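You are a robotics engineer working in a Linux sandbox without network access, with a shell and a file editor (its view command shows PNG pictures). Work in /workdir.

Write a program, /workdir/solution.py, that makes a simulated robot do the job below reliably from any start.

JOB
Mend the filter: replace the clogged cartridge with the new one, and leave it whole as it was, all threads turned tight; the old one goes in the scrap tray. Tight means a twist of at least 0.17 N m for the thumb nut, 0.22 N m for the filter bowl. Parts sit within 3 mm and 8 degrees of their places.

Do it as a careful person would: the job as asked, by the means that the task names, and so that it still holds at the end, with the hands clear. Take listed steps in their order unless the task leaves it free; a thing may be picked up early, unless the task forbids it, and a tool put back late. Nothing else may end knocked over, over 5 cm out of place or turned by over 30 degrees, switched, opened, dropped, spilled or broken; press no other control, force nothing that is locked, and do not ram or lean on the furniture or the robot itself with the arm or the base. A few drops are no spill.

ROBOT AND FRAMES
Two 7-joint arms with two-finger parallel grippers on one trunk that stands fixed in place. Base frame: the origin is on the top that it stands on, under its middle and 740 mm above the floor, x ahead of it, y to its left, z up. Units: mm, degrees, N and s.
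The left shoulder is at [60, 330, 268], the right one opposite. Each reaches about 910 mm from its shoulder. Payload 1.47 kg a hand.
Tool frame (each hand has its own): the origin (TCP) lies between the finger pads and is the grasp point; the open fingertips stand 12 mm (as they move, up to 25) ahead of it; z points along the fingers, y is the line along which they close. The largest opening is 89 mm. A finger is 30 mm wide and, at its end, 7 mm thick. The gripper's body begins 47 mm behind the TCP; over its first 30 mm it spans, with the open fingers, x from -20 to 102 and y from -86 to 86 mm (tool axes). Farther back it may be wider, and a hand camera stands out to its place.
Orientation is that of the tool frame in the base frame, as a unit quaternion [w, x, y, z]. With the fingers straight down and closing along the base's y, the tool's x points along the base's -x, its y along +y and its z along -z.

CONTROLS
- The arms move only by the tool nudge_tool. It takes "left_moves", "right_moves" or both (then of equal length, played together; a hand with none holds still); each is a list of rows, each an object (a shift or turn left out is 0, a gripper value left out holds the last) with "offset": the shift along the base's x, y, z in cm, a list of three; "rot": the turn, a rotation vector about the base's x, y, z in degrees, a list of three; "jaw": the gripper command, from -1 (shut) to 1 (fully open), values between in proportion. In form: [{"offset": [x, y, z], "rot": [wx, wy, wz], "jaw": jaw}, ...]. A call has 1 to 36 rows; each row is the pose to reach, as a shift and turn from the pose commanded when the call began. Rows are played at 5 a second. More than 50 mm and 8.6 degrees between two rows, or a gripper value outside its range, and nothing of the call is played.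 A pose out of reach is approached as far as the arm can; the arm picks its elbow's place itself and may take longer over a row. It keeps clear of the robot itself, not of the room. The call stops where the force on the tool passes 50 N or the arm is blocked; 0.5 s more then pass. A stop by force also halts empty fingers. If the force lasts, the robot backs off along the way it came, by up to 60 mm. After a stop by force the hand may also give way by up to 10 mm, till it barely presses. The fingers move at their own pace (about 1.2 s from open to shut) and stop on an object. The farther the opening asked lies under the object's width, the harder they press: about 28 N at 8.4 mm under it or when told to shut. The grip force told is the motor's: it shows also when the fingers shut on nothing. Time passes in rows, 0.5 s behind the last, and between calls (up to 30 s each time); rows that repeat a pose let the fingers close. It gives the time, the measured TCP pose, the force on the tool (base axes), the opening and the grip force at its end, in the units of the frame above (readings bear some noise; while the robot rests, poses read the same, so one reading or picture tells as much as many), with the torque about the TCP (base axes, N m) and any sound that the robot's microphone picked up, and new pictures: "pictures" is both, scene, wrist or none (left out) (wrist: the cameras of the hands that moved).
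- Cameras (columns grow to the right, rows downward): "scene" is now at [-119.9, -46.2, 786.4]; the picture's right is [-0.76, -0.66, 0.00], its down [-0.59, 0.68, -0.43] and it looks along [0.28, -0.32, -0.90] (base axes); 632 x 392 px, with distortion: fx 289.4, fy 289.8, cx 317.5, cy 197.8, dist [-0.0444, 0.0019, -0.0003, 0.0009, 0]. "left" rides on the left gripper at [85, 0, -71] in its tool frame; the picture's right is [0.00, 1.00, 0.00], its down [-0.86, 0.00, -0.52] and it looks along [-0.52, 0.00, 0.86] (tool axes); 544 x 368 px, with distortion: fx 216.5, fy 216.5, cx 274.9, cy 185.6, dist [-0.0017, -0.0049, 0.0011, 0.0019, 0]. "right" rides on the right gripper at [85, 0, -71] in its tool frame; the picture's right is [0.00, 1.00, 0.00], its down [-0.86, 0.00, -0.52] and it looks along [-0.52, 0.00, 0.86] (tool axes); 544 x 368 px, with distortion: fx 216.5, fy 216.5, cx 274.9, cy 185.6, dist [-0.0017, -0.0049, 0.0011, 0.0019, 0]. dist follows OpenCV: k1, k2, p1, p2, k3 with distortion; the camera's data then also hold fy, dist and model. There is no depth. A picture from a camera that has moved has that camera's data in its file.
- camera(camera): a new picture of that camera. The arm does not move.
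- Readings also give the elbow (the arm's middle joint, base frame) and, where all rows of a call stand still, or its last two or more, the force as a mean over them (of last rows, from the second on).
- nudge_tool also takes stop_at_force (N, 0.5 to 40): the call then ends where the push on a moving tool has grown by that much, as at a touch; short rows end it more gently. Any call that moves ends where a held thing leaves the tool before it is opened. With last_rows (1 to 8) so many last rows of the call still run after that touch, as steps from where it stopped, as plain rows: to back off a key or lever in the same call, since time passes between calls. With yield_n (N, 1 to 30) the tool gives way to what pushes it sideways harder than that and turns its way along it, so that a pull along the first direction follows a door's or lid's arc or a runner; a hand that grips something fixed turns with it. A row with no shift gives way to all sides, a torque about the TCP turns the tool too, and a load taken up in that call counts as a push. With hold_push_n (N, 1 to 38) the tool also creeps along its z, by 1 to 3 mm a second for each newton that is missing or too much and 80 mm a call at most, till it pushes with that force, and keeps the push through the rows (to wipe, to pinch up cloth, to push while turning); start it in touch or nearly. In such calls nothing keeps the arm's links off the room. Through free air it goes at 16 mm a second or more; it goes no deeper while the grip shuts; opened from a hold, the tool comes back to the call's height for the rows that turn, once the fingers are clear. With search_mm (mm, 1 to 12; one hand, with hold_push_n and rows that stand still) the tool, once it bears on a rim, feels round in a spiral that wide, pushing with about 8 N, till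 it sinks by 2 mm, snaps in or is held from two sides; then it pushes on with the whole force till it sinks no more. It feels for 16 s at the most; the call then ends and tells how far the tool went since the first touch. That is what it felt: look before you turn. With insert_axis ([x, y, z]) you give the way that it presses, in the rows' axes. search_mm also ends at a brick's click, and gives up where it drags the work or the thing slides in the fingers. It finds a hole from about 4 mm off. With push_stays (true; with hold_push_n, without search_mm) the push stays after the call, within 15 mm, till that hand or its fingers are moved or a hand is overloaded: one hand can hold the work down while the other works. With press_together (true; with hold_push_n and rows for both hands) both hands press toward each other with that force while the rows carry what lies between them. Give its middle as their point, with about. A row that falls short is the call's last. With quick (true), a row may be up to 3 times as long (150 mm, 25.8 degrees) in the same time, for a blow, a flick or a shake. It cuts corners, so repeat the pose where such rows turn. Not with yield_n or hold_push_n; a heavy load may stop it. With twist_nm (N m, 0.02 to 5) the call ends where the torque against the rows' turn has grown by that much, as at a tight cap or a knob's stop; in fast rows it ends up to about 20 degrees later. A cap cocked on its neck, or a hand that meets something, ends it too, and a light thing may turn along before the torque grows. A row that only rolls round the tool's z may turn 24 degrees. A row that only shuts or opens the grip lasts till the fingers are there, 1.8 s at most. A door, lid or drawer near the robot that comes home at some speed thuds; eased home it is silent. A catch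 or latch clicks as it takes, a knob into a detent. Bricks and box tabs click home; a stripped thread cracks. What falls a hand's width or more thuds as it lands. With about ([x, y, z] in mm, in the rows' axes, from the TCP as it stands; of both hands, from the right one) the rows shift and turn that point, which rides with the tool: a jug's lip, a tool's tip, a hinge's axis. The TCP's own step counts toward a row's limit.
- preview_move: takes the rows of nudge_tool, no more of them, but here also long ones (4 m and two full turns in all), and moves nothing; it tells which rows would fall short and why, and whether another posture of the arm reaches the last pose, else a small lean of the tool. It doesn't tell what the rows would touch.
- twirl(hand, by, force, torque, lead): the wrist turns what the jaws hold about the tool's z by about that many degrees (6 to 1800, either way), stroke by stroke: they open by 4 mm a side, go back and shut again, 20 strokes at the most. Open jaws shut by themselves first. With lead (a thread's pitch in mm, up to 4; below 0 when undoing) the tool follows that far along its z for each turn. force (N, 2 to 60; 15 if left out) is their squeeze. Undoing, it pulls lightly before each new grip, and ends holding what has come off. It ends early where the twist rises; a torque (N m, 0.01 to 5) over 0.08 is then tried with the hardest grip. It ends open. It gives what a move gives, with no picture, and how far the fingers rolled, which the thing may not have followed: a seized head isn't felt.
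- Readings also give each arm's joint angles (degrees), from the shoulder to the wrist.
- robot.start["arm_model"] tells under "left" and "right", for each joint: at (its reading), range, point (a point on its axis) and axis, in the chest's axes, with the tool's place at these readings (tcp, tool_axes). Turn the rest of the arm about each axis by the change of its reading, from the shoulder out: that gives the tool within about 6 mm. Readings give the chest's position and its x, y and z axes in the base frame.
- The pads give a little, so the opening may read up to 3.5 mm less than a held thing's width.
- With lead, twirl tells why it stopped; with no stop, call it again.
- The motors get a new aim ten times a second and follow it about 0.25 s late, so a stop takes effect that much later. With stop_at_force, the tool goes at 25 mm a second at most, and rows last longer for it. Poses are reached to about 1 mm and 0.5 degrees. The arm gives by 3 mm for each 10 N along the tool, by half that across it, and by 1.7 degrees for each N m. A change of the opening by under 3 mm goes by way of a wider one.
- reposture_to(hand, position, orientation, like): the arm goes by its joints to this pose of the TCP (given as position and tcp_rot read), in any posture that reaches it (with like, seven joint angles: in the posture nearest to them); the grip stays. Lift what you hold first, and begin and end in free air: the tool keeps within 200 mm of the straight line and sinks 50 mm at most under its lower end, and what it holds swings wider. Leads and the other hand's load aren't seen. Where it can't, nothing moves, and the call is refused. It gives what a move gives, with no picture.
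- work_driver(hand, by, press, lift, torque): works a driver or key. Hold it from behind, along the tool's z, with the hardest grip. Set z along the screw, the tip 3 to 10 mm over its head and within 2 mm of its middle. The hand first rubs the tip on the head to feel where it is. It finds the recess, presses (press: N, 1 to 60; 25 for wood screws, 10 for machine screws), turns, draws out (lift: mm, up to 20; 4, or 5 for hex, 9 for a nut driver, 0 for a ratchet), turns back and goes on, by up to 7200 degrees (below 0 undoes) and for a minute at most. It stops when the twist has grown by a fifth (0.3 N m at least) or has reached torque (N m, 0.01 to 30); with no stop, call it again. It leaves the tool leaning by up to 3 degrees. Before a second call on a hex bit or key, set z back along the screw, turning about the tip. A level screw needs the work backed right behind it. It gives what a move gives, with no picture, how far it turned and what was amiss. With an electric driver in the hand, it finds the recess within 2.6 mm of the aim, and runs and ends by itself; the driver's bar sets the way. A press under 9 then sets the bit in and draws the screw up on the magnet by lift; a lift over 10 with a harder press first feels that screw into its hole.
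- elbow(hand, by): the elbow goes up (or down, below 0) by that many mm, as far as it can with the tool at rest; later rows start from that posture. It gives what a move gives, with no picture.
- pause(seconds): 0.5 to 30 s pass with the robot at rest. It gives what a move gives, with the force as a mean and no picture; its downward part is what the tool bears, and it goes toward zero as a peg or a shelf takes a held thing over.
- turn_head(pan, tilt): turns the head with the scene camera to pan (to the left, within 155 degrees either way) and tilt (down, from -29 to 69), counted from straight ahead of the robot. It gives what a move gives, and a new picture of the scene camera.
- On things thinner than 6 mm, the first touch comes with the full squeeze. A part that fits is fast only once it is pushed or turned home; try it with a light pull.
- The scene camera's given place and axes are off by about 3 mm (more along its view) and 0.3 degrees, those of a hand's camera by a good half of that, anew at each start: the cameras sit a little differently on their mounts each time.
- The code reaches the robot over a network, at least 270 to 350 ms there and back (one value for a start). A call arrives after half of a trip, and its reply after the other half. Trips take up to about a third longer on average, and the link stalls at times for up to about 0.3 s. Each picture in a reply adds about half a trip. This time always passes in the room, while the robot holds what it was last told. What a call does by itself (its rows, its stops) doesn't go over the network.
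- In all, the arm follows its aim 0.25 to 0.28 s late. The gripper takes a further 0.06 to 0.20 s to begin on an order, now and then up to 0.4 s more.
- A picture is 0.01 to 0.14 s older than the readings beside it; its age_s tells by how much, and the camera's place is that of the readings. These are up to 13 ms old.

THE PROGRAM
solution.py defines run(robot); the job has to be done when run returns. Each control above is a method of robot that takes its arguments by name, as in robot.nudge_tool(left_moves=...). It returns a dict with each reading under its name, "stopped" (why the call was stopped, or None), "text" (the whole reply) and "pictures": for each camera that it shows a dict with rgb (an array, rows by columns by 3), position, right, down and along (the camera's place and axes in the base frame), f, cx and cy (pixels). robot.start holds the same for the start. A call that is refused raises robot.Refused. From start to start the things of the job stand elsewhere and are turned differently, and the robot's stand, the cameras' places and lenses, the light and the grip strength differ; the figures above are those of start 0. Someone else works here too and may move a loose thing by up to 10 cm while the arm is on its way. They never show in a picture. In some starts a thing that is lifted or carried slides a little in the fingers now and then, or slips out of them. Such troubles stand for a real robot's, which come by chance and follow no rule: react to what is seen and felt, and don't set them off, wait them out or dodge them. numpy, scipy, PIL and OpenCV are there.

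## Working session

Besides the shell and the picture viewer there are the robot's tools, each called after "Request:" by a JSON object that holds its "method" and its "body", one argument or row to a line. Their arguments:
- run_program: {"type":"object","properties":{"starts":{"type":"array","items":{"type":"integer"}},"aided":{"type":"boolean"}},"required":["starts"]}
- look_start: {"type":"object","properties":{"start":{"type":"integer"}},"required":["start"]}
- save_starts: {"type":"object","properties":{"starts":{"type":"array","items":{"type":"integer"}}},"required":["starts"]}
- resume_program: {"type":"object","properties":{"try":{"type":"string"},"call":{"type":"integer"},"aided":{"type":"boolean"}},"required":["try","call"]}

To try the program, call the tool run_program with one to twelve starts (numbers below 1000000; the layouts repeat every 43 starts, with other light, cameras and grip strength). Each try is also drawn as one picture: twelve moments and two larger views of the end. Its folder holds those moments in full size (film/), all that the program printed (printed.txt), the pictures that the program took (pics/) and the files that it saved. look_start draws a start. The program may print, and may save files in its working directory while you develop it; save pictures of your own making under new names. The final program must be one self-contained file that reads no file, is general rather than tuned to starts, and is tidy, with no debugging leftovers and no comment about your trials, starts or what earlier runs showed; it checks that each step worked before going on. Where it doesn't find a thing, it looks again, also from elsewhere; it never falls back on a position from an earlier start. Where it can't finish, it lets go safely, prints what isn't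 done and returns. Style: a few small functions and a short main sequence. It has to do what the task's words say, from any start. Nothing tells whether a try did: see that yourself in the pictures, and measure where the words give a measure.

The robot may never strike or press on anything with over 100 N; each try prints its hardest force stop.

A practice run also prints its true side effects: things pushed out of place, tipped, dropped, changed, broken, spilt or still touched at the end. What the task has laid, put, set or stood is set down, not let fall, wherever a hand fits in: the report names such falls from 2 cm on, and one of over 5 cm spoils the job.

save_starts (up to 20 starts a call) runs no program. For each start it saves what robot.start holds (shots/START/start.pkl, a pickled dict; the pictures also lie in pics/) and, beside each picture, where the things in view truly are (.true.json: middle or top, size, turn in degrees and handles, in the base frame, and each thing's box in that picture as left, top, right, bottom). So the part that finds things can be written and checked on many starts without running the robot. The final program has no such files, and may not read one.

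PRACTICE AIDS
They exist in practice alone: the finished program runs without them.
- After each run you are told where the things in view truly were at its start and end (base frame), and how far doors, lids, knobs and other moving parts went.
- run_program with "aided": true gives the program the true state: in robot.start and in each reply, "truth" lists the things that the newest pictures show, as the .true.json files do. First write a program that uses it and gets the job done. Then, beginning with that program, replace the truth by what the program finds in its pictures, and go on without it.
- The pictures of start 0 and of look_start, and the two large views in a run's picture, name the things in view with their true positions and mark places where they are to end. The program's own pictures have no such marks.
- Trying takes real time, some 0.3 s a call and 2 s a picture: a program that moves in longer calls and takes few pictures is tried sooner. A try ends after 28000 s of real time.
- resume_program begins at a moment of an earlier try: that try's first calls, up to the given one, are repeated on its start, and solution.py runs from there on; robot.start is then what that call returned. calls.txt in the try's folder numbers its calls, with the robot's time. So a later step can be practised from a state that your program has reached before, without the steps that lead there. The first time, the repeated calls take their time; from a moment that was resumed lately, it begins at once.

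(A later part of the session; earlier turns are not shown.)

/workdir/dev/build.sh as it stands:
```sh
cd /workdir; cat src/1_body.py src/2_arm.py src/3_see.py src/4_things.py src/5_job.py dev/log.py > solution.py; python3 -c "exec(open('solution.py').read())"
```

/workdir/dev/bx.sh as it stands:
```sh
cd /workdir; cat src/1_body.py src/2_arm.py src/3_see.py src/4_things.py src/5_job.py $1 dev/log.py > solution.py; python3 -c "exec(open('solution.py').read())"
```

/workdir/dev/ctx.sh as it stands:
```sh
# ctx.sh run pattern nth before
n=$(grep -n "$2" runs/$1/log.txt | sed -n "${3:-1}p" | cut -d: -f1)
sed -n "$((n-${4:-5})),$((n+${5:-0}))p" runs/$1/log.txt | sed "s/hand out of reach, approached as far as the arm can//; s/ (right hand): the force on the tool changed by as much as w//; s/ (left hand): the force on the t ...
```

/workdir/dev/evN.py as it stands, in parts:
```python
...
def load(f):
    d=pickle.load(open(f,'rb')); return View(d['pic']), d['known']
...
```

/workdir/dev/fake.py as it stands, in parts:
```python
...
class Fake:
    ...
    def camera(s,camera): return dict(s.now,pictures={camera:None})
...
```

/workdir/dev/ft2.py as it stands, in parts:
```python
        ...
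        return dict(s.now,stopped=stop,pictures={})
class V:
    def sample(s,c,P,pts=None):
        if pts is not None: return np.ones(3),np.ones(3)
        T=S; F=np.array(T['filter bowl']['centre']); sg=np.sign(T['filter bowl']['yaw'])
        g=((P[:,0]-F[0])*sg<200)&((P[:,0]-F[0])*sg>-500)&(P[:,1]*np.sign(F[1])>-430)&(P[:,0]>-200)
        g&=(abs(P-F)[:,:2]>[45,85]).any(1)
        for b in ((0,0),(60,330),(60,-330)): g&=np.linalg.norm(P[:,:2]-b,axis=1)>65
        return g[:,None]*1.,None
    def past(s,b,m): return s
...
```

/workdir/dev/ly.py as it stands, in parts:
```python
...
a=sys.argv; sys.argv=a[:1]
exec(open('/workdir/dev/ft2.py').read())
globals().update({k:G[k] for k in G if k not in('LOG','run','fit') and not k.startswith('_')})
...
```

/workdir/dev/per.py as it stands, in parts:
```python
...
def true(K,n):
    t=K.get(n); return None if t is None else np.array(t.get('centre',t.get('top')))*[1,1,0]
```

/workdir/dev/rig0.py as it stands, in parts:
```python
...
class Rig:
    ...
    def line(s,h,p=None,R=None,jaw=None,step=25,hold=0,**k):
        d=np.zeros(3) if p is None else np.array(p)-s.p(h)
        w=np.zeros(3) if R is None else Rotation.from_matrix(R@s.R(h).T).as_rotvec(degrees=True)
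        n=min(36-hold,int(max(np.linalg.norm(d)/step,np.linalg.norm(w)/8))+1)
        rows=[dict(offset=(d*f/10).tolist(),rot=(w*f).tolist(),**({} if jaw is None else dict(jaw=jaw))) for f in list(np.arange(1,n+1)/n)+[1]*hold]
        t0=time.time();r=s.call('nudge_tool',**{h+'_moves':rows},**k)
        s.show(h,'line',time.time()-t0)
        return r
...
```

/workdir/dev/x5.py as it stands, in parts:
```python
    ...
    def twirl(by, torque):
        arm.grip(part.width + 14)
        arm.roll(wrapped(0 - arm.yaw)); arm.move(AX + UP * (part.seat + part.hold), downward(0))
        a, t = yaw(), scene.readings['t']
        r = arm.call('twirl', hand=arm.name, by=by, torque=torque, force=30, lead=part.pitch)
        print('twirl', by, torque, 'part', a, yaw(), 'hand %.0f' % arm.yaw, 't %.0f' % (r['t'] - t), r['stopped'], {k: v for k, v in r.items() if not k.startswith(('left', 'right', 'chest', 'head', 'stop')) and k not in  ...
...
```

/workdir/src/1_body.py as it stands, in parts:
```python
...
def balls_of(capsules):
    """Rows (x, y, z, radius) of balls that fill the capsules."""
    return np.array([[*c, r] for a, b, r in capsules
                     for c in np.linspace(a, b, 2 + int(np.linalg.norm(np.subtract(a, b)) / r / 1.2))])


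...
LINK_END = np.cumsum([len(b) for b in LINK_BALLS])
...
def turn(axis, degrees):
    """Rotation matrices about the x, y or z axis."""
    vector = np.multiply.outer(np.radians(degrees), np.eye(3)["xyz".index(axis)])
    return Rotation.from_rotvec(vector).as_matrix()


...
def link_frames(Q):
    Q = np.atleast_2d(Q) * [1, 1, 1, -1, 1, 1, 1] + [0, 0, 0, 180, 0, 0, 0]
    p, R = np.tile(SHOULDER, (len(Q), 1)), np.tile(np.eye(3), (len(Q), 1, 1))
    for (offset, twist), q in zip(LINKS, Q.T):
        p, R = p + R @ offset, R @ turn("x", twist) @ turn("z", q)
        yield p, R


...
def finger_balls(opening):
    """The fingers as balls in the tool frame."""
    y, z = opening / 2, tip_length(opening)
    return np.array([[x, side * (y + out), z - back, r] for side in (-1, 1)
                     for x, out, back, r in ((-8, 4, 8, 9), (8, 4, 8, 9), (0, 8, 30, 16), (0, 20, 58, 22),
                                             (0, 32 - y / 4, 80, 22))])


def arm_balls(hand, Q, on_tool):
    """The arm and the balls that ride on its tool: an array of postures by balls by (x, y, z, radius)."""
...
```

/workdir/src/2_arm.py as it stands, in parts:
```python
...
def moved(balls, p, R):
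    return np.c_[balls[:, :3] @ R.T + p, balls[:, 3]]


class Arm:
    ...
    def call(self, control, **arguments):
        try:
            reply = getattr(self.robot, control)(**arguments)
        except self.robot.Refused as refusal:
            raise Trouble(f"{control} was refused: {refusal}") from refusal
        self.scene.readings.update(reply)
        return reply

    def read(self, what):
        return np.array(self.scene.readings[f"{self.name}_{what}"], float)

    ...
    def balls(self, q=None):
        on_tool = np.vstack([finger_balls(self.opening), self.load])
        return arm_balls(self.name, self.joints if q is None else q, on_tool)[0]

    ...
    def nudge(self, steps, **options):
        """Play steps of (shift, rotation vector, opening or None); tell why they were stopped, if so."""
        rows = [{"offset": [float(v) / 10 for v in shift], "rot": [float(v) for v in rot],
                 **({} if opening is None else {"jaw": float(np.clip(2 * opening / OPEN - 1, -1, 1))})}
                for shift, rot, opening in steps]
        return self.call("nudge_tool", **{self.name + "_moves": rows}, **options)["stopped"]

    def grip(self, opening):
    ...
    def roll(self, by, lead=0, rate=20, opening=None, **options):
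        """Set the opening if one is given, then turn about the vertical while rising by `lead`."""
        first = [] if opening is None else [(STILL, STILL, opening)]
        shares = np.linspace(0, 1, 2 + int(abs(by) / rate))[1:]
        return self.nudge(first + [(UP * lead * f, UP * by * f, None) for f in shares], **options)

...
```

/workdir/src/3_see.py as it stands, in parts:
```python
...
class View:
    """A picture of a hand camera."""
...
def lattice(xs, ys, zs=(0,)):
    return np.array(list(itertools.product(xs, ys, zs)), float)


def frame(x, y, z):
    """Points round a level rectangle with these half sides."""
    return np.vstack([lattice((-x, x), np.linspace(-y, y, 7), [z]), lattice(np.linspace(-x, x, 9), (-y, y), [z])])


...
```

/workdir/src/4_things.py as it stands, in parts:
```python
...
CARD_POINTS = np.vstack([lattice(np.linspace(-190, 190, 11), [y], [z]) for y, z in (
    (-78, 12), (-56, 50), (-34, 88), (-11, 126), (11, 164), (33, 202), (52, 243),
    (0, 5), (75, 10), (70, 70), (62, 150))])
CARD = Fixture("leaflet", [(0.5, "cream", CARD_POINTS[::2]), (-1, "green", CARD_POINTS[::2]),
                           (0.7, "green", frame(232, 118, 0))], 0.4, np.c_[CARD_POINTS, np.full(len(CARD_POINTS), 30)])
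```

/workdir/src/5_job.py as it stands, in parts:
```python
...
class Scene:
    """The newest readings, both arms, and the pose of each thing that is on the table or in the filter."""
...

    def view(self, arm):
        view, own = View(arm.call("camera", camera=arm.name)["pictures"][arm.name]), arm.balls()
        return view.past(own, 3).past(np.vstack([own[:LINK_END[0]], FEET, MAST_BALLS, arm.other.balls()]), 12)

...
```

```bash
cd /workdir; for d in runs/037_start*; do echo "== $d"; grep "TROUBLE\|^spot\|blocked\|leaflet" $d/log.txt | cut -c1-160; done
```

```text
== runs/037_start34
seen leaflet 0.81 [-227.3   17.8    0. ]   no truth
spot filter bowl [ 160. -210.    0.] 31 20 1
spot thumb nut [180.  40.   0.] 42 32 1
spot seal plate [180. -50.   0.] 25 25 3
spot clogged cartridge [150.  90.   0.] 31 20 9
== runs/037_start36
seen leaflet 0.89 [330.  -36.6   0. ]   err [20.  -9.6] tilt 0 
TROUBLE the right hand stopped 139 mm short (stopped in row 3 (right hand): the force on the tool changed by as much as was asked; the commanded pose now lies o
spot filter bowl [230. 280.   0.] 38 23 1
spot thumb nut [-40. 190.   0.] 39 28 1
TROUBLE the right hand stopped 9 mm short (stopped in row 9 (right hand): the held thing left the tool; the commanded pose is now the measured one)
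spot seal plate [ 440. -350.    0.] 39 25 1
spot clogged cartridge [490. 160.   0.] 39 28 1
spot new cartridge [490. 160.   0.] 42 28 1
462 t1179 r roll<start_thread<put_on<insist [ 99.9 170.1 174.7] yaw-81 tilt0 F [ 0.3 -0.3  0.8] Tz -0.01 w 24.7 28.1 q   {'hold_push_n': 4, 'twist_nm': 0.15, 'a
== runs/037_start37
seen leaflet 0.89 [329.1 -84.8   0. ]   err [ 1.1 -2.8] tilt 0 
spot filter bowl [280. 280.   0.] 43 23 1
spot thumb nut [450. 190.   0.] 25 13 2
spot seal plate [490.  90.   0.] 36 25 4
spot clogged cartridge [370. 230.   0.] 22 5 1
== runs/037_start80
seen leaflet 0.90 [328.6 -90.    0. ]   err [ 0.6 -8. ] tilt 0 
seen leaflet 0.82 [329.1 -90.9   0. ]   err [ 1.1 -8.9] tilt 0 
spot filter bowl [280. 280.   0.] 43 23 1
spot thumb nut [500. 140.   0.] 44 28 1
spot seal plate [540.  20.   0.] 25 24 1
spot clogged cartridge [400. 230.   0.] 32 14 1
```

```bash
cd /workdir; for f in $(ls runs/036_start37/pics/*.json | sed -n '4,8p;23,40p'); do echo -n "$(basename $f .json) "; python3 -c "import json;print(json.load(open('$f'))['position'],end='; ')"; done; echo; sed -n '262,432p' runs/036_start37/calls.txt | awk 'NR>1{printf "%s:%.1f%s ", $1, $2-p, substr($4,1,1)} {p=$2}'; echo; grep -A22 "^spot seal plate" runs/037_start37/log.txt | grep "^[0-9]" | cut -c1-95 | tail -8
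```

```text
009_left [443.2, 400.1, 521.4]; 014_left [443.4, 130.9, 521.2]; 025_right [444.5, -398.9, 521.9]; 029_right [444.6, -129.9, 521.8]; 038_right [216.2, 168.3, 296.0]; 459_right [441.3, 275.5, 232.9]; 625_right [355.8, 313.0, 301.4]; 
263:2.5n 264:0.5c 265:7.1n 266:2.6r 267:1.6r 268:1.8r 269:1.3n 270:1.3n 271:6.9n 272:1.8n 273:7.0n 274:28.6n 275:1.5r 276:2.5n 277:1.5r 278:3.1n 279:1.6r 280:4.5n 281:1.3r 282:4.7n 283:4.4n 284:0.3c 285:1.7n 286:7.2n 287:5.4n 288:1.7n 289:2.6n 290:0.4c 291:6.1n 292:2.0r 293:1.6r 294:1.6r 295:2.7r 296:1.8r 297:2.6r 298:2.4r 299:2.2r 300:0.5c 301:2.8n 302:1.2n 303:6.3n 304:1.8n 305:1.5n 306:1.9n 307:2.5n 308:1.3n 309:1.8n 310:3.9n 311:8.3n 312:3.7n 313:3.5n 314:1.7r 315:3.3n 316:3.1n 317:1.5r 318:3.2n 319:1.2r 320:3.0n 321:1.2r 322:0.4c 323:1.6n 324:7.1n 325:4.9n 326:1.6n 327:2.5n 328:1.3n 329:0.5c 330:7.2n 331:2.0r 332:1.9r 333:1.9r 334:2.1r 335:1.9r 336:6.0r 337:2.6r 338:2.7r 339:2.1r 340:1.5r 341:0.4c 342:2.6n 343:6.3n 344:2.1n 345:1.5n 346:2.1n 347:2.5n 348:1.3n 349:1.9n 350:3.9n 351:4.5n 352:2.4n 353:1.2r 354:2.4n 355:2.3n 356:1.3r 357:1.3n 358:7.3n 359:5.2n 360:1.6n 361:4.9n 362:1.9n 363:7.2n 364:1.7n 365:2.9n 366:2.0r 367:1.6r 368:0.4c 369:1.9n 370:6.3n 371:2.1n 372:1.6n 373:1.9n 374:2.5n 375:1.2n 376:1.9n 377:4.0n 378:3.5n 379:1.2r 380:5.1n 381:4.7n 382:1.4r 383:1.3n 384:2.4n 385:11.8n 386:1.6n 387:3.4n 388:2.0n 389:7.0n 390:1.8n 391:3.0n 392:2.5r 393:0.3c 394:2.9n 395:6.4n 396:1.8n 397:1.7n 398:1.8n 399:2.5n 400:2.0n 401:8.0n 402:2.9n 403:1.1r 404:0.4c 405:2.0n 406:6.2n 407:1.9n 408:1.6n 409:1.8n 410:2.6n 411:1.3n 412:2.0n 413:3.8n 414:1.3n 415:6.2n 416:1.3r 417:2.9n 418:1.4r 419:3.5n 420:1.4r 421:4.1n 422:1.4r 423:2.7n 424:2.6n 425:2.8n 426:1.5n 427:1.3n 428:6.2n 429:3.3n 430:1.9n 431:1.7n 432:1.8n 
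261 t581 r slide<move<stand<set_aside [489.9  90.1 160.9] yaw140 tilt0 F [-0.2  1.  -0.2] Tz -0
262 t588 r slide<stand<set_aside<remove [490.3  89.3  42.7] yaw140 tilt0 F [ 0.8 -0.1 -0.6] Tz 
263 t593 r slide<stand<set_aside<remove [489.7  90.1  27.8] yaw140 tilt0 F [-0.6 -0.3  1.2] Tz 
264 camera right peek<stand<set_aside<remove seal (490,90,6 y-130 t0)
265 t595 r grip<let_go<stand<set_aside [489.7  90.1  27.8] yaw140 tilt0 F [ 0.  -0.   0.1] Tz 0
266 t598 r slide<move<stand<set_aside [490.   89.4 162.7] yaw140 tilt0 F [ 0.3  0.2 -0.4] Tz 0.
267 camera right view<look_at<stand<set_aside 
268 t604 r grip<take_off<fetch<scrap [490.1  89.4 162.2] yaw140 tilt0 F [ 0.2  0.1 -0.1] Tz 0.0
```

```bash
cd /workdir; grep camera runs/036_start37/calls.txt | awk '{printf "%s(%d) ", $1,$2}'; echo; ls runs/036_start37/pics | grep png | tr '\n' ' '; echo; awk 'NR>1 && $2-p>12{printf "%s:%.1f%s ", $1, $2-p, substr($4,1,1)} {p=$2}' runs/036_start37/calls.txt; echo; grep "camera" runs/037_start37/log.txt | grep -v peek | awk '{printf "%s %s; ", $1,$4}' | sed 's/view<//g'
```

```text
7(13) 11(19) 20(36) 23(41) 29(69) 117(256) 123(275) 232(505) 238(523) 258(586) 264(605) 284(690) 290(709) 300(732) 322(792) 329(811) 341(843) 368(920) 393(996) 404(1028) 565(1366) 
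000_left.png 000_right.png 000_scene.png 009_left.png 014_left.png 025_right.png 029_right.png 038_right.png 147_right.png 154_right.png 274_right.png 281_right.png 303_right.png 309_right.png 331_right.png 338_right.png 348_left.png 372_left.png 379_left.png 392_right.png 421_right.png 447_right.png 459_right.png 625_right.png 
247:15.6n 274:28.6n 550:13.7t 554:12.6t 645:13.3t 649:12.9t 
7 look_around<survey<insist; 11 look_around<survey<insist; 20 look_around<survey<insist; 23 look_around<survey<insist; 29 look_at<feel_axis<insist; 117 set_aside<remove<insist; 124 look_at<stand<set_aside; 233 set_aside<remove<insist; 240 look_at<stand<set_aside; 260 set_aside<remove<insist; 267 look_at<stand<set_aside; 280 set_aside<fetch<scrap; 288 look_at<stand<set_aside; 298 look_at<pick<fetch; 317 look_at<scrap<insist; 325 look_at<stand<scrap; 337 look_at<pick<fetch; 371 look_at<pick<fetch; 400 look_at<pick<fetch; 568 look_at<pick<fetch; 
```

```bash
cd /workdir; cat > dev/x8.py <<'E'


def run(robot):
    scene = Scene(robot); arm = scene.arms['right']
    def show(tag):
        b = arm.balls(); card = moved(CARD.balls, np.array([328., -82, 0]), turn('z', -81))
        g = np.linalg.norm(b[:, None, :3] - card[:, :3], axis=2) - b[:, 3:] - card[:, 3]
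        i, j = np.unravel_index(g.argmin(), g.shape)
        print(tag, arm.position, 'yaw %.0f' % arm.yaw, arm.joints, 'card gap %.0f' % g.min(), b[i], card[j], 'link', np.searchsorted(LINK_END, i, 'right'), 'xmax %.0f' % (b[:, 0] + b[:, 3]).max())
    show('start')
    s = arm.roll(90, opening=39); show('rolled ' + str(s))
    LOG.camera(camera='scene')
E
sh dev/bx.sh dev/x8.py; grep -A14 "^fetch thumb nut" runs/037_start37/log.txt | cut -c1-170
```

```text
fetch thumb nut right 17.4 45 [ 18.6  54.6  60.7  70.  -46.3  79.8  15. ]
398 t940 r grip<pick<fetch<put_on [150.  218.8 208.9] yaw80 tilt0 F [-0.1  0.1  0.1] Tz 0.0 w 44.7 0.1 q      [10.0, -10.0]
399 t942 r repose<follow<travel<hover [449.1 189.  162.7] yaw60 tilt0 F [ 0.1 -0.6 -0.6] Tz -0.04 w 44.7 0.0 q [20, 53, 58, 70, -43, 79, 14] qerr3    
400 camera right view<look_at<pick<fetch 
seen thumb nut 0.69 [446.9 190.6   6.5]   err [-3.1  0.6] tilt 0 
401 t945 r slide<move<pick<fetch [447.5 189.7 161.4] yaw60 tilt1 F [-0.3 -0.1 -0.3] Tz -0.01 w 44.7 0.0 q      [170.0, -190.0]
402 t952 r slide<move<pick<fetch [445.3 190.5  34.2] yaw60 tilt0 F [-0.5 -1.4  0.9] Tz -0.01 w 44.7 0.1 q   {'stop_at_force': 4}   [200.0, -200.0]
403 t954 r slide<pick<fetch<put_on [447.4 190.1  27.4] yaw60 tilt0 F [-0.1  0.   0.3] Tz -0.01 w 44.7 0.1 q   {'stop_at_force': 4}   [200.0, -200.0]
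404 t955 r roll<pick<fetch<put_on [447.5 189.8  27.9] yaw15 tilt0 F [ 0.2 -0.5  0. ] Tz -0.01 w 44.7 0.1 q      [160.0, -240.0]
405 t958 r grip<shut_on<pick<fetch [447.7 189.6  27.6] yaw15 tilt0 F [-0.  -0.  -0.1] Tz -0.02 w 24.4 27.8 q      [160.0, -240.0]
406 t960 r roll<pick<fetch<put_on [448.8 191.3  28.4] yaw105 tilt0 F [-0.4  0.2 -0.4] Tz 0.02 w 38.8 0.0 q [19, 65, 56, 75, -54, 68, -26]    {'the right forearm leant on 
407 t961 r slide<move<pick<fetch [445.5 189.5  25.1] yaw105 tilt0 F [ 0.3  0.6 -0.1] Tz -0.03 w 38.8 0.0 q [18, 65, 56, 76, -54, 67, -26]    {'the right forearm leant on 
408 t963 r slide<move<pick<fetch [448.6 192.1  30.5] yaw105 tilt1 F [-1.   0.5  1.2] Tz -0.02 w 38.8 0.0 q [18, 65, 57, 76, -56, 68, -25]    {'the right forearm leant on 
409 t964 r slide<move<pick<fetch [446.2 192.1  27.8] yaw106 tilt0 F [-0.9  0.6 -0.5] Tz 0.0 w 38.8 0.0 q [18, 66, 57, 76, -56, 68, -26]    {'the right forearm leant on so
410 t966 r grip<shut_on<pick<fetch [446.8 190.8  27.3] yaw106 tilt0 F [-0.1  0.2  0.2] Tz 0.0 w 24.4 27.5 q [18, 66, 57, 76, -56, 68, -26]    {'the right forearm leant on
```

Request:
{"method": "resume_program", "body": {
  "try": "runs/036_start37",
  "call": 398,
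  "aided": true
}}

```text
start 37: the program ran to its end; ended at 1007 s after 2 calls; force stops 0; side effects: none; picture: runs/038_start37/film.png
truly, at the start (base frame, mm): new cartridge middle [47.0, 132.0, 35.0], turned 151.0 degrees; seal plate middle [150.0, 220.0, 137.0], turned -90.0 degrees; thumb nut middle [150.0, 220.0, 149.0], turned -90.0 degrees; filter bowl middle [150.0, 220.0, 109.0], turned -90.0 degrees; clogged cartridge middle [150.0, 220.0, 97.0], turned -90.0 degrees; scrap tray top [150.0, 550.0, 4.0], turned -90.0 degrees; leaflet middle [328.0, -82.0, 133.0], turned -81.0 degrees
truly, at the end (base frame, mm): new cartridge middle [150.0, 220.0, 97.0], turned 66.0 degrees; seal plate middle [150.0, 219.0, 138.0], turned -94.0 degrees; thumb nut middle [460.0, 193.0, 7.0], turned -83.0 degrees; filter bowl middle [281.0, 280.0, 59.0], turned -95.0 degrees; clogged cartridge middle [149.0, 550.0, 39.0], turned 4.0 degrees; leaflet middle [333.0, -82.0, 133.0], turned -80.0 degrees
start [456.3 191.5  26.2] yaw 15 [ 22.2  62.4  49.   73.9 -47.7  64.6  60.7] card gap 16 [438.1 117.8 272.9  47. ] [349.6 113.8 243.   30. ] link 5 xmax 562
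rolled stopped in row 6 (right hand): the arm was blocked (forearm on something outside); the commanded pose is now the measured one [463.5 193.6  40.8] yaw 100 [ 19.8  63.8  54.4  73.4 -53.3  67.2 -22.3] card gap 13 [ 387.1 -157.2  331.6   46. ] [ 391.2 -148.9  243.    30. ] link 3 xmax 538
```

```bash
cd /workdir; grep -c "leant" runs/0[23]*/log.txt | grep -v ":0"; grep -h "leant" runs/0[23]*/log.txt | grep -o "{'the.*" | sed 's/[0-9.]*//g' | sort | uniq -c | cut -c1-260; grep -h "leant" runs/037_start37/log.txt | grep -o "{'the.*" | cut -c1-200 | head -3;  cat runs/0[23]*/log.txt | grep -o "{'[a-z][^:]*':" | sort | uniq -c | sort -rn | head -20; grep -h leaflet shots/*/pics/*scene*.true.json 2>/dev/null | head -0; python3 - <<'E'
import json,glob
for f in sorted(glob.glob('/workdir/shots/*/pics/*.true.json'))[:60]:
    d=json.load(open(f)); L=d if isinstance(d,list) else d.get('things',d)
    for t in L:
        if isinstance(t,dict) and t.get('name')=='leaflet': print(f,t); raise SystemExit
E
```

```text
runs/037_start37/log.txt:6
runs/038_start37/log.txt:1
      1 {'the right forearm leant on something, up to  N': '', 'hardest press of base, trunk or arm so far': ' N'} [, -]
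      6 {'the right forearm leant on something, up to  N': ''} [, -]
{'the right forearm leant on something, up to 7 N': ''} [250.0, -150.0]
{'the right forearm leant on something, up to 6 N': ''} [250.0, -150.0]
{'the right forearm leant on something, up to 11 N': ''} [250.0, -150.0]
   3049 {'stop_at_force':
    747 {'twist_nm':
    126 {'seconds':
    111 {'hold_push_n':
     95 {'fingers rolled':
     95 {'by':
     68 {'right hand out of reach, approached as far as the arm can':
     43 {'left hand out of reach, approached as far as the arm can':
     28 {'the right tool went since the first touch':
     27 {'name':
     23 {'the left tool went since the first touch':
      8 {'heard':
      3 {'the right forearm leant on something, up to 16 N':
      1 {'the right forearm leant on something, up to 7 N':
      1 {'the right forearm leant on something, up to 6 N':
      1 {'the right forearm leant on something, up to 53 N':
      1 {'the right forearm leant on something, up to 11 N':
      1 {'stopped':
/workdir/shots/14/pics/000_left.true.json {'name': 'leaflet', 'centre': [416.0, -133.0, 133.0], 'size': [420.0, 193.0, 265.0], 'yaw': -96.0, 'tilt': 0, 'foot_top_z': [0.0, 265.0], 'box': [-6, 104, 131, 286]}
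```

```bash
cd /workdir; export OMP_NUM_THREADS=1; cat > /tmp/g.py <<'E'
src=''.join(open(f'/workdir/src/{n}.py').read() for n in ('1_body','2_arm','3_see','4_things','5_job')); exec(src)
np.set_printoptions(precision=0,suppress=True,linewidth=200)
import pickle,glob
for q in ([22.2,62.4,49,73.9,-47.7,64.6,60.7],[19.8,63.8,54.4,73.4,-53.3,67.2,-22.3],[19,65,56,75,-54,68,-26],[18,66,57,76,-56,68,-26]):
    q=np.array(q,float); F=list(link_frames(q)); b=arm_balls('right',q,finger_balls(39))[0]
    for y in (60,96):
        edge=lattice(np.linspace(-210,210,85),[y],[265])@turn('z',-81).T+[328,-82,0]
        g=np.linalg.norm(b[:,None,:3]-edge,axis=2)-b[:,3:]; out=[]
        for k in (2,3,4,5):
            gg=g[LINK_END[k-1]:LINK_END[k]]; j=gg.min(0).argmin(); p,R=F[k]
            out.append((k,round(gg.min()),(edge[j]-p[0])@R[0]))
        print(y,*out)
# leaflet outline drawn on pictures
ims=[]
for f in ['p020r','p011l','p260r','p400r']:
    d=pickle.load(open(f'/workdir/runs/037_start37/{f}.pkl','rb')); p=d['pic']; im=cv2.resize(p['rgb'],None,fx=1,fy=1)[...,::-1].copy(); v=View(p)
    for (y,z),c in (((60,265),(0,0,255)),((96,265),(255,0,0)),((-96,0),(0,255,255)),((96,0),(255,0,255))):
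        P=(lattice((-210,210),[y],[z])@turn('z',-81).T+[328,-82,0]-v.origin)@v.matrix.T
        if (P[:,2]>1).all(): uv=(P[:,:2]/P[:,2:]).astype(int); cv2.line(im,tuple(map(int,uv[0])),tuple(map(int,uv[1])),c,1)
    ims.append(im)
cv2.imwrite('/workdir/v.png',np.vstack([np.hstack(ims[:2]),np.hstack(ims[2:])]))
E
python3 /tmp/g.py
```

```text
60 (2, 49, array([  97., -145.,   32.])) (3, 26, array([  12., -226.,   28.])) (4, 39, array([ -66.,  -28., -121.])) (5, 33, array([-32.,   8.,  73.]))
96 (2, 78, array([ 102., -163.,   63.])) (3, 19, array([  41., -239.,   45.])) (4, 27, array([-56.,   1., -99.])) (5, -2, array([-18.,   8.,  40.]))
60 (2, 43, array([  87., -141.,   36.])) (3, 22, array([ 20., -95., 110.])) (4, 46, array([ -72.,  -34., -123.])) (5, 38, array([-29.,  19.,  77.]))
96 (2, 73, array([  91., -157.,   68.])) (3, 24, array([  37., -236.,   51.])) (4, 35, array([ -64.,   -4., -102.])) (5, 4, array([-16.,  20.,  44.]))
60 (2, 38, array([  84., -135.,   39.])) (3, 14, array([ 26., -92., 105.])) (4, 37, array([ -64.,  -30., -124.])) (5, 30, array([-26.,  12.,  71.]))
96 (2, 69, array([  87., -150.,   71.])) (3, 16, array([  45., -234.,   48.])) (4, 26, array([ -56.,    0., -104.])) (5, -5, array([-14.,  12.,  38.]))
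60 (2, 34, array([  79., -130.,   41.])) (3, 8, array([ 29., -88., 101.])) (4, 32, array([ -58.,  -31., -128.])) (5, 29, array([-27.,   5.,  71.]))
96 (2, 65, array([  82., -145.,   74.])) (3, 9, array([  50., -230.,   43.])) (4, 20, array([ -48.,   -2., -104.])) (5, -7, array([-15.,   5.,  37.]))
```

View /workdir/v.png

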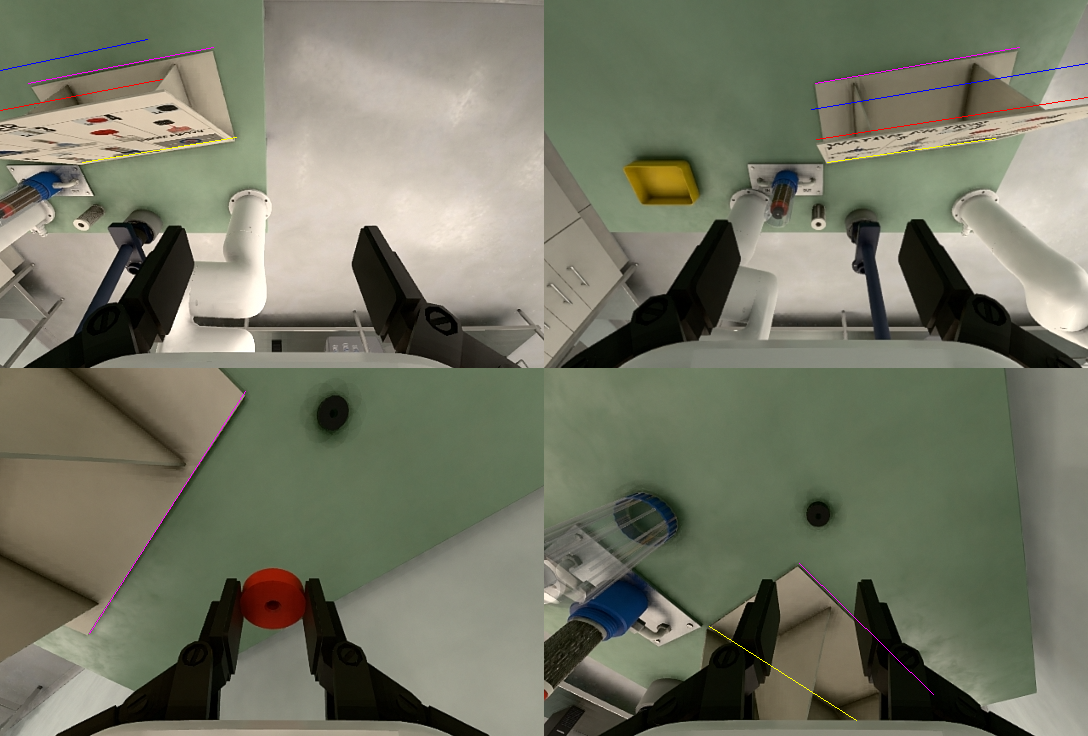

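```bash
cd /workdir; export OMP_NUM_THREADS=1; python3 - <<'E'
def sub(f,*pairs):
    s=open(f).read()
    for a,b in pairs:
        assert a in s,a
        s=s.replace(a,b)
    open(f,'w').write(s)
sub('src/4_things.py',('''(0.7, "green", frame(232, 118, 0))], 0.4, np.c_[CARD_POINTS, np.full(len(CARD_POINTS), 30)])''',
'''(0.7, "green", frame(232, 118, 0))], 0.4,
               np.vstack([np.c_[CARD_POINTS, np.full(len(CARD_POINTS), 30)],
                          balls_of([((-190, 55, 262), (190, 55, 262), 36)])]))'''))
sub('src/2_arm.py',('''        return self.call("nudge_tool", **{self.name + "_moves": rows}, **options)["stopped"]
''','''        reply = self.call("nudge_tool", **{self.name + "_moves": rows}, **options)
        leant = next((note for note in reply if "leant on" in note), None)
        if leant:
            self.scene.keep_farther()
        return reply["stopped"] or leant
'''))
sub('src/5_job.py',('''    def view(self, arm):''','''    def keep_farther(self):
        """From now on leave more room around whatever is high enough for an arm to lean on."""
        for balls in self.obstacles.values():
            balls[balls[:, 2] > 200, 3] += 6

    def view(self, arm):'''))
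sub('dev/ft2.py',("class V:","""    def twirl(s,**k): return dict(s.now,stopped='the twist rose to the torque',pictures={})
class V:"""))
E
sh dev/build.sh; sh dev/ctx.sh 037_start36 TROUBLE 1 7 5 150; ls shots | tr '\n' ' '
```

```text
88 t205 r slide<held_fast<unscrew<take_off [100.1 170.3 154.1] yaw55 tilt1 F [ 0. 1.8 -0.1] Tz 0.03 w 57.0 27.7 q {saf: 8} STOP 3 (right hand): the fo
89 t209 r roll<unscrew<take_off<remove [100.3 169.5 154.4] yaw-96 tilt0 F [-0.6 0.3 0.4] Tz 0.01 w 71.0 0.1 q [0.0, -170.0]
90 t210 r to_axis<unscrew [100.3 169.1 154.2] yaw-96 tilt0 F [ 0.6 -0.8 -0.5] Tz -0.02 w 71.0 0.0 q [0.0, -170.0]
91 t212 r grip<shut_on<unscrew<take_off [100.2 169.1 154.2] yaw-96 tilt0 F [-0.3 -0.1 0.1] Tz -0.01 w 56.7 27.2 q [0.0, -170.0]
92 t215 r roll<unscrew<take_off<remove [ 99.6 170.5 155.7] yaw55 tilt0 F [-0.2 -0.4 0.2] Tz 0.0 w 56.7 27.6 q [150.0, -20.0]
93 t217 r slide<held_fast<unscrew<take_off [100.5 170.9 164.8] yaw55 tilt0 F [-0.2 -0.6 -0.4] Tz 0.06 w 56.7 13.6 q {saf: 8} [150.0, -20.0]
94 t218 r take_off<remove [100. 170.4 165.3] yaw55 tilt0 F [0.7 0. 0.3] Tz -0.01 w 56.7 27.0 q {saf: 15} STOP 3 (right hand): the force on the tool ch
TROUBLE the right hand stopped 139 mm short (stopped in row 3as asked; the commanded pose now lies on the row's line, as far along as the tool got)
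95 t225 r slide<retreat<insist [ 99.6 169.8 304.1] yaw55 tilt0 F [-0.4 -0.6 -1. ] Tz 0.02 w 56.7 27.4 q {saf: 12} [170.0, -200.0]
spot filter bowl [230. 280. 0.] 38 23 1
96 t230 r slide<follow<travel<hover [122.8 179.9 380.8] yaw52 tilt11 F [-1.1 0. -0.3] Tz -0.02 w 56.7 27.0 q [140.0, -200.0]
97 t232 r slide<follow<travel<hover [161.2 191.2 413.5] yaw49 tilt18 F [ 0.5 0.3 -1.1] Tz 0.02 w 56.7 26.6 q [180.0, -190.0]
98 t234 r repose<follow<travel<hover [159.9 190.7 411.7] yaw49 tilt18 F [ 0.4 0.7 -0.8] Tz -0.02 w 56.7 27.0 q [5, 5, 72, 89, 9, 77, 26] qerr1 
0 1 10 11 12 13 14 15 16 17 18 19 2 20 21 22 23 24 25 26 27 28 29 3 4 5 6 7 8 9 
```

Request:
{"method": "run_program", "body": {
  "starts": [123,79,74,91,57,103,23,25,26,27,28,29],
  "aided": true
}}

```text
start 123: the program ran to its end; ended at 1509 s after 651 calls; force stops 0; side effects: none; picture: runs/039_start123/film.png
truly, at the start (base frame, mm): new cartridge middle [47.0, 132.0, 35.0], turned 151.0 degrees; seal plate middle [150.0, 220.0, 137.0], turned -90.0 degrees; thumb nut middle [150.0, 220.0, 149.0], turned -90.0 degrees; filter bowl middle [150.0, 220.0, 109.0], turned -90.0 degrees; clogged cartridge middle [150.0, 220.0, 97.0], turned -90.0 degrees; leaflet middle [328.0, -82.0, 133.0], turned -81.0 degrees
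truly, at the end (base frame, mm): new cartridge middle [150.0, 220.0, 97.0], turned 87.0 degrees; seal plate middle [149.0, 220.0, 137.0], turned -55.0 degrees; thumb nut middle [150.0, 220.0, 149.0], turned 94.0 degrees; filter bowl middle [150.0, 220.0, 109.0], turned -133.0 degrees; clogged cartridge middle [151.0, 550.0, 39.0], turned 3.0 degrees
The filter is mended.

start 79: the program ran to its end; ended at 1104 s after 453 calls; force stops 0; side effects: wf new on the floor; picture: runs/039_start79/film.png
truly, at the start (base frame, mm): new cartridge middle [98.0, -61.0, 35.0], turned -38.0 degrees; seal plate middle [100.0, 170.0, 137.0], turned -90.0 degrees; thumb nut middle [100.0, 170.0, 149.0], turned -90.0 degrees; filter bowl middle [100.0, 170.0, 109.0], turned -90.0 degrees; clogged cartridge middle [100.0, 170.0, 97.0], turned -90.0 degrees; scrap tray top [100.0, 500.0, 4.0], turned -90.0 degrees; leaflet middle [310.0, -27.0, 133.0], turned -75.0 degrees
truly, at the end (base frame, mm): seal plate middle [429.0, -351.0, 6.0], turned 165.0 degrees; thumb nut middle [-40.0, 200.0, 7.0], turned 82.0 degrees; filter bowl middle [229.0, 291.0, 59.0], turned 28.0 degrees; clogged cartridge middle [100.0, 501.0, 39.0], turned -77.0 degrees; scrap tray top [100.0, 500.0, 4.0], turned -90.0 degrees
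Not done: put on: new cartridge; put on: seal plate; put on: thumb nut; put on: filter bowl

start 74: the program ran to its end; ended at 1826 s after 780 calls; force stops 0; side effects: none; picture: runs/039_start74/film.png
truly, at the start (base frame, mm): new cartridge middle [119.0, 46.0, 35.0], turned -42.0 degrees; seal plate middle [100.0, 170.0, 137.0], turned -90.0 degrees; thumb nut middle [100.0, 170.0, 149.0], turned -90.0 degrees; filter bowl middle [100.0, 170.0, 109.0], turned -90.0 degrees; clogged cartridge middle [100.0, 170.0, 97.0], turned -90.0 degrees; scrap tray top [100.0, 500.0, 4.0], turned -90.0 degrees; leaflet middle [331.0, -124.0, 133.0], turned -72.0 degrees
truly, at the end (base frame, mm): new cartridge middle [100.0, 170.0, 97.0], turned 156.0 degrees; seal plate middle [100.0, 170.0, 137.0], turned -75.0 degrees; thumb nut middle [100.0, 170.0, 149.0], turned 141.0 degrees; filter bowl middle [100.0, 170.0, 109.0], turned 39.0 degrees; clogged cartridge middle [103.0, 500.0, 39.0], turned 128.0 degrees; scrap tray top [100.0, 500.0, 4.0], turned -90.0 degrees
The filter is mended.

start 91: the program ran to its end; ended at 1300 s after 553 calls; force stops 0; side effects: none; picture: runs/039_start91/film.png
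truly, at the start (base frame, mm): new cartridge middle [416.0, -52.0, 35.0], turned 163.0 degrees; seal plate middle [350.0, -220.0, 137.0], turned 90.0 degrees; thumb nut middle [350.0, -220.0, 149.0], turned 90.0 degrees; filter bowl middle [350.0, -220.0, 109.0], turned 90.0 degrees; clogged cartridge middle [350.0, -220.0, 97.0], turned 90.0 degrees; scrap tray top [350.0, -550.0, 4.0], turned 90.0 degrees; leaflet middle [186.0, -9.0, 133.0], turned 88.0 degrees; scrap tray middle [350.0, -550.0, 20.0], turned 90.0 degrees
truly, at the end (base frame, mm): new cartridge middle [350.0, -220.0, 97.0], turned 158.0 degrees; seal plate middle [349.0, -220.0, 137.0], turned 65.0 degrees; thumb nut middle [350.0, -220.0, 149.0], turned -172.0 degrees; filter bowl middle [350.0, -220.0, 109.0], turned -73.0 degrees; clogged cartridge middle [349.0, -548.0, 39.0], turned 5.0 degrees; scrap tray top [350.0, -550.0, 4.0], turned 90.0 degrees
The filter is mended.

start 57: the program ran to its end; ended at 1797 s after 777 calls; force stops 0; side effects: none; picture: runs/039_start57/film.png
truly, at the start (base frame, mm): new cartridge middle [127.0, -7.0, 35.0], turned 57.0 degrees; seal plate middle [150.0, 220.0, 137.0], turned -90.0 degrees; thumb nut middle [150.0, 220.0, 149.0], turned -90.0 degrees; filter bowl middle [150.0, 220.0, 109.0], turned -90.0 degrees; clogged cartridge middle [150.0, 220.0, 97.0], turned -90.0 degrees; scrap tray top [150.0, 550.0, 4.0], turned -90.0 degrees; leaflet middle [416.0, -133.0, 133.0], turned -96.0 degrees; scrap tray middle [150.0, 550.0, 20.0], turned -90.0 degrees
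truly, at the end (base frame, mm): new cartridge middle [150.0, 220.0, 97.0], turned 81.0 degrees; seal plate middle [150.0, 220.0, 137.0], turned -157.0 degrees; thumb nut middle [150.0, 220.0, 149.0], turned 108.0 degrees; filter bowl middle [150.0, 220.0, 109.0], turned -151.0 degrees; clogged cartridge middle [148.0, 548.0, 39.0], turned 25.0 degrees
The filter is mended.

start 103: the program ran to its end; ended at 1530 s after 631 calls; force stops 0; side effects: none; picture: runs/039_start103/film.png
truly, at the start (base frame, mm): new cartridge middle [109.0, -86.0, 35.0], turned 27.0 degrees; seal plate middle [100.0, 170.0, 137.0], turned -90.0 degrees; thumb nut middle [100.0, 170.0, 149.0], turned -90.0 degrees; filter bowl middle [100.0, 170.0, 109.0], turned -90.0 degrees; clogged cartridge middle [100.0, 170.0, 97.0], turned -90.0 degrees; scrap tray top [100.0, 500.0, 4.0], turned -90.0 degrees; leaflet middle [320.0, 5.0, 133.0], turned -107.0 degrees; scrap tray middle [100.0, 500.0, 20.0], turned -90.0 degrees
truly, at the end (base frame, mm): new cartridge middle [100.0, 170.0, 97.0], turned 67.0 degrees; seal plate middle [100.0, 170.0, 137.0], turned -135.0 degrees; thumb nut middle [100.0, 170.0, 149.0], turned 49.0 degrees; filter bowl middle [100.0, 170.0, 109.0], turned -126.0 degrees; clogged cartridge middle [103.0, 502.0, 39.0], turned -16.0 degrees; scrap tray top [100.0, 500.0, 4.0], turned -90.0 degrees
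The filter is mended.

start 23: the program ran to its end; ended at 1889 s after 800 calls; force stops 0; side effects: none; picture: runs/039_start23/film.png
truly, at the start (base frame, mm): new cartridge middle [110.0, 92.0, 35.0], turned 147.0 degrees; seal plate middle [150.0, 220.0, 137.0], turned -90.0 degrees; thumb nut middle [150.0, 220.0, 149.0], turned -90.0 degrees; filter bowl middle [150.0, 220.0, 109.0], turned -90.0 degrees; clogged cartridge middle [150.0, 220.0, 97.0], turned -90.0 degrees; leaflet middle [442.0, 45.0, 133.0], turned -75.0 degrees
truly, at the end (base frame, mm): new cartridge middle [150.0, 220.0, 97.0], turned 58.0 degrees; seal plate middle [150.0, 220.0, 137.0], turned -107.0 degrees; thumb nut middle [150.0, 220.0, 149.0], turned -163.0 degrees; filter bowl middle [150.0, 220.0, 109.0], turned -121.0 degrees; clogged cartridge middle [150.0, 550.0, 39.0], turned 17.0 degrees
The filter is mended.

start 25: the program ran to its end; ended at 1312 s after 568 calls; force stops 0; side effects: none; picture: runs/039_start25/film.png
truly, at the start (base frame, mm): new cartridge middle [140.0, -151.0, 35.0], turned -127.0 degrees; seal plate middle [50.0, -170.0, 137.0], turned 90.0 degrees; thumb nut middle [50.0, -170.0, 149.0], turned 90.0 degrees; filter bowl middle [50.0, -170.0, 109.0], turned 90.0 degrees; clogged cartridge middle [50.0, -170.0, 97.0], turned 90.0 degrees; scrap tray top [50.0, -500.0, 4.0], turned 90.0 degrees
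truly, at the end (base frame, mm): new cartridge middle [50.0, -170.0, 97.0], turned -132.0 degrees; seal plate middle [50.0, -170.0, 137.0], turned 125.0 degrees; thumb nut middle [50.0, -170.0, 149.0], turned -11.0 degrees; filter bowl middle [50.0, -170.0, 109.0], turned -157.0 degrees; clogged cartridge middle [48.0, -503.0, 39.0], turned -55.0 degrees; scrap tray top [50.0, -500.0, 4.0], turned 90.0 degrees
The filter is mended.

start 26: the program ran to its end; ended at 1190 s after 508 calls; force stops 0; side effects: none; picture: runs/039_start26/film.png
truly, at the start (base frame, mm): new cartridge middle [67.0, -128.0, 35.0], turned 34.0 degrees; seal plate middle [150.0, -180.0, 137.0], turned -90.0 degrees; thumb nut middle [150.0, -180.0, 149.0], turned -90.0 degrees; filter bowl middle [150.0, -180.0, 109.0], turned -90.0 degrees; clogged cartridge middle [150.0, -180.0, 97.0], turned -90.0 degrees; scrap tray top [150.0, 150.0, 4.0], turned -90.0 degrees; leaflet middle [421.0, -504.0, 133.0], turned -89.0 degrees
truly, at the end (base frame, mm): new cartridge middle [150.0, -180.0, 97.0], turned 110.0 degrees; seal plate middle [149.0, -179.0, 137.0], turned -114.0 degrees; thumb nut middle [150.0, -180.0, 149.0], turned 28.0 degrees; filter bowl middle [150.0, -180.0, 109.0], turned 57.0 degrees; clogged cartridge middle [172.0, 113.0, 39.0], turned -70.0 degrees; scrap tray top [150.0, 149.0, 4.0], turned -90.0 degrees
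The filter is mended.

start 27: the program ran to its end; ended at 1535 s after 609 calls; force stops 0; side effects: none; picture: runs/039_start27/film.png
truly, at the start (base frame, mm): new cartridge middle [48.0, 91.0, 35.0], turned -1.0 degrees; seal plate middle [0.0, -170.0, 137.0], turned 90.0 degrees; thumb nut middle [0.0, -170.0, 149.0], turned 90.0 degrees; filter bowl middle [0.0, -170.0, 109.0], turned 90.0 degrees; clogged cartridge middle [0.0, -170.0, 97.0], turned 90.0 degrees; scrap tray top [0.0, -500.0, 4.0], turned 90.0 degrees
truly, at the end (base frame, mm): new cartridge middle [0.0, -170.0, 97.0], turned -106.0 degrees; seal plate middle [-1.0, -169.0, 137.0], turned 25.0 degrees; thumb nut middle [0.0, -170.0, 149.0], turned 91.0 degrees; filter bowl middle [0.0, -170.0, 109.0], turned -111.0 degrees; clogged cartridge middle [1.0, -499.0, 39.0], turned -96.0 degrees; scrap tray top [0.0, -500.0, 4.0], turned 90.0 degrees
The filter is mended.

start 28: the program ran to its end; ended at 1620 s after 667 calls; force stops 0; side effects: none; picture: runs/039_start28/film.png
truly, at the start (base frame, mm): new cartridge middle [119.0, -108.0, 35.0], turned -162.0 degrees; seal plate middle [0.0, -170.0, 137.0], turned 90.0 degrees; thumb nut middle [0.0, -170.0, 149.0], turned 90.0 degrees; filter bowl middle [0.0, -170.0, 109.0], turned 90.0 degrees; clogged cartridge middle [0.0, -170.0, 97.0], turned 90.0 degrees; scrap tray top [0.0, -500.0, 4.0], turned 90.0 degrees
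truly, at the end (base frame, mm): new cartridge middle [0.0, -170.0, 97.0], turned 131.0 degrees; seal plate middle [1.0, -170.0, 137.0], turned 25.0 degrees; thumb nut middle [0.0, -170.0, 149.0], turned 71.0 degrees; filter bowl middle [0.0, -170.0, 109.0], turned 136.0 degrees; clogged cartridge middle [-2.0, -499.0, 39.0], turned 4.0 degrees; scrap tray top [0.0, -500.0, 4.0], turned 90.0 degrees
The filter is mended.

start 29: the program ran to its end; ended at 1481 s after 594 calls; force stops 0; side effects: none; picture: runs/039_start29/film.png
truly, at the start (base frame, mm): new cartridge middle [155.0, 113.0, 35.0], turned -86.0 degrees; seal plate middle [0.0, -170.0, 137.0], turned 90.0 degrees; thumb nut middle [0.0, -170.0, 149.0], turned 90.0 degrees; filter bowl middle [0.0, -170.0, 109.0], turned 90.0 degrees; clogged cartridge middle [0.0, -170.0, 97.0], turned 90.0 degrees; scrap tray top [0.0, -500.0, 4.0], turned 90.0 degrees
truly, at the end (base frame, mm): new cartridge middle [0.0, -170.0, 97.0], turned -140.0 degrees; seal plate middle [0.0, -170.0, 137.0], turned 25.0 degrees; thumb nut middle [0.0, -170.0, 149.0], turned 98.0 degrees; filter bowl middle [0.0, -170.0, 109.0], turned -107.0 degrees; clogged cartridge middle [1.0, -499.0, 39.0], turned 49.0 degrees; scrap tray top [0.0, -500.0, 4.0], turned 90.0 degrees
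The filter is mended.
```

```bash
cd /workdir; for d in runs/039_start*; do echo "== $d $(grep -c leant $d/log.txt) $(grep -c BAD $d/log.txt) $(grep '^spot' $d/log.txt | awk '{printf "%s ", $(NF-1)}') $(grep -A1 " twirl\| bears<" $d/log.txt | grep -o "'torque': [0-9.]*\|rose" | sed "s/'torque': //; s/rose/+/" | tr '\n' ' ')"; grep "TROUBLE" $d/log.txt | cut -c1-150; done
```

```text
== runs/039_start103 0 1 23 33 25 28 28  0.3 + 0.3 + 0.4 + 0.4 + 
== runs/039_start123 0 0 23 10 13 8  0.3 + 0.3 + 0.4 + 0.4 + 
== runs/039_start23 0 0 23 27 25 28 27 6  0.3 + 0.3 + 0.4 + 0.4 + 
TROUBLE the right hand stopped 123 mm short (stopped in row 7 (right hand): the force on the tool changed by as much as was asked; the commanded pose 
TROUBLE the thumb nut is not in the right hand
TROUBLE the fingers missed the new cartridge
TROUBLE the new cartridge is not in the right hand
== runs/039_start25 0 0 23 26 25 28  0.3 + 0.3 + 0.4 + 0.4 + 
== runs/039_start26 0 0 23 33 25  0.3 + 0.3 + 0.4 + 0.4 + 
== runs/039_start27 0 0 23 33 25 28 28  0.3 + 0.3 + 0.4 + 0.4 + 
== runs/039_start28 0 0 23 25 25 28 27  0.3 + 0.3 + 0.4 + 0.4 + 
TROUBLE the new cartridge does not go onto the filter
== runs/039_start29 0 0 23 28 25 21  0.3 + 0.3 + 0.4 + 0.4 + 
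TROUBLE the fingers missed the new cartridge
== runs/039_start57 0 0 23 28 25 28 29 28 28  0.3 + 0.3 + 0.4 + 0.4 + 
TROUBLE the new cartridge does not go onto the filter
TROUBLE the new cartridge does not go onto the filter
== runs/039_start74 0 2 23 11 25 28 7 19  0.3 + 0.3 + 0.4 + 0.4 + 
TROUBLE the clogged cartridge is not where it was
TROUBLE the clogged cartridge is not in the left hand
TROUBLE the left hand stopped 8 mm short (stopped in row 15 (left hand): the held thing left the tool; the commanded pose is now the measured one)
TROUBLE the left hand stopped 71 mm short (stopped in row 9 (left hand): the held thing left the tool; the commanded pose is now the measured one)
== runs/039_start79 0 7 23 26 25 28 27  
TROUBLE the new cartridge is not in the left hand
TROUBLE the new cartridge is not where it was
TROUBLE the right hand has no room for the next step
TROUBLE the right hand has no room for the next step
TROUBLE the right hand has no room for the next step
TROUBLE the right hand has no room for the next step
== runs/039_start91 0 0 23 32 25 17  0.3 + 0.3 + 0.4 + 0.4 + 
```

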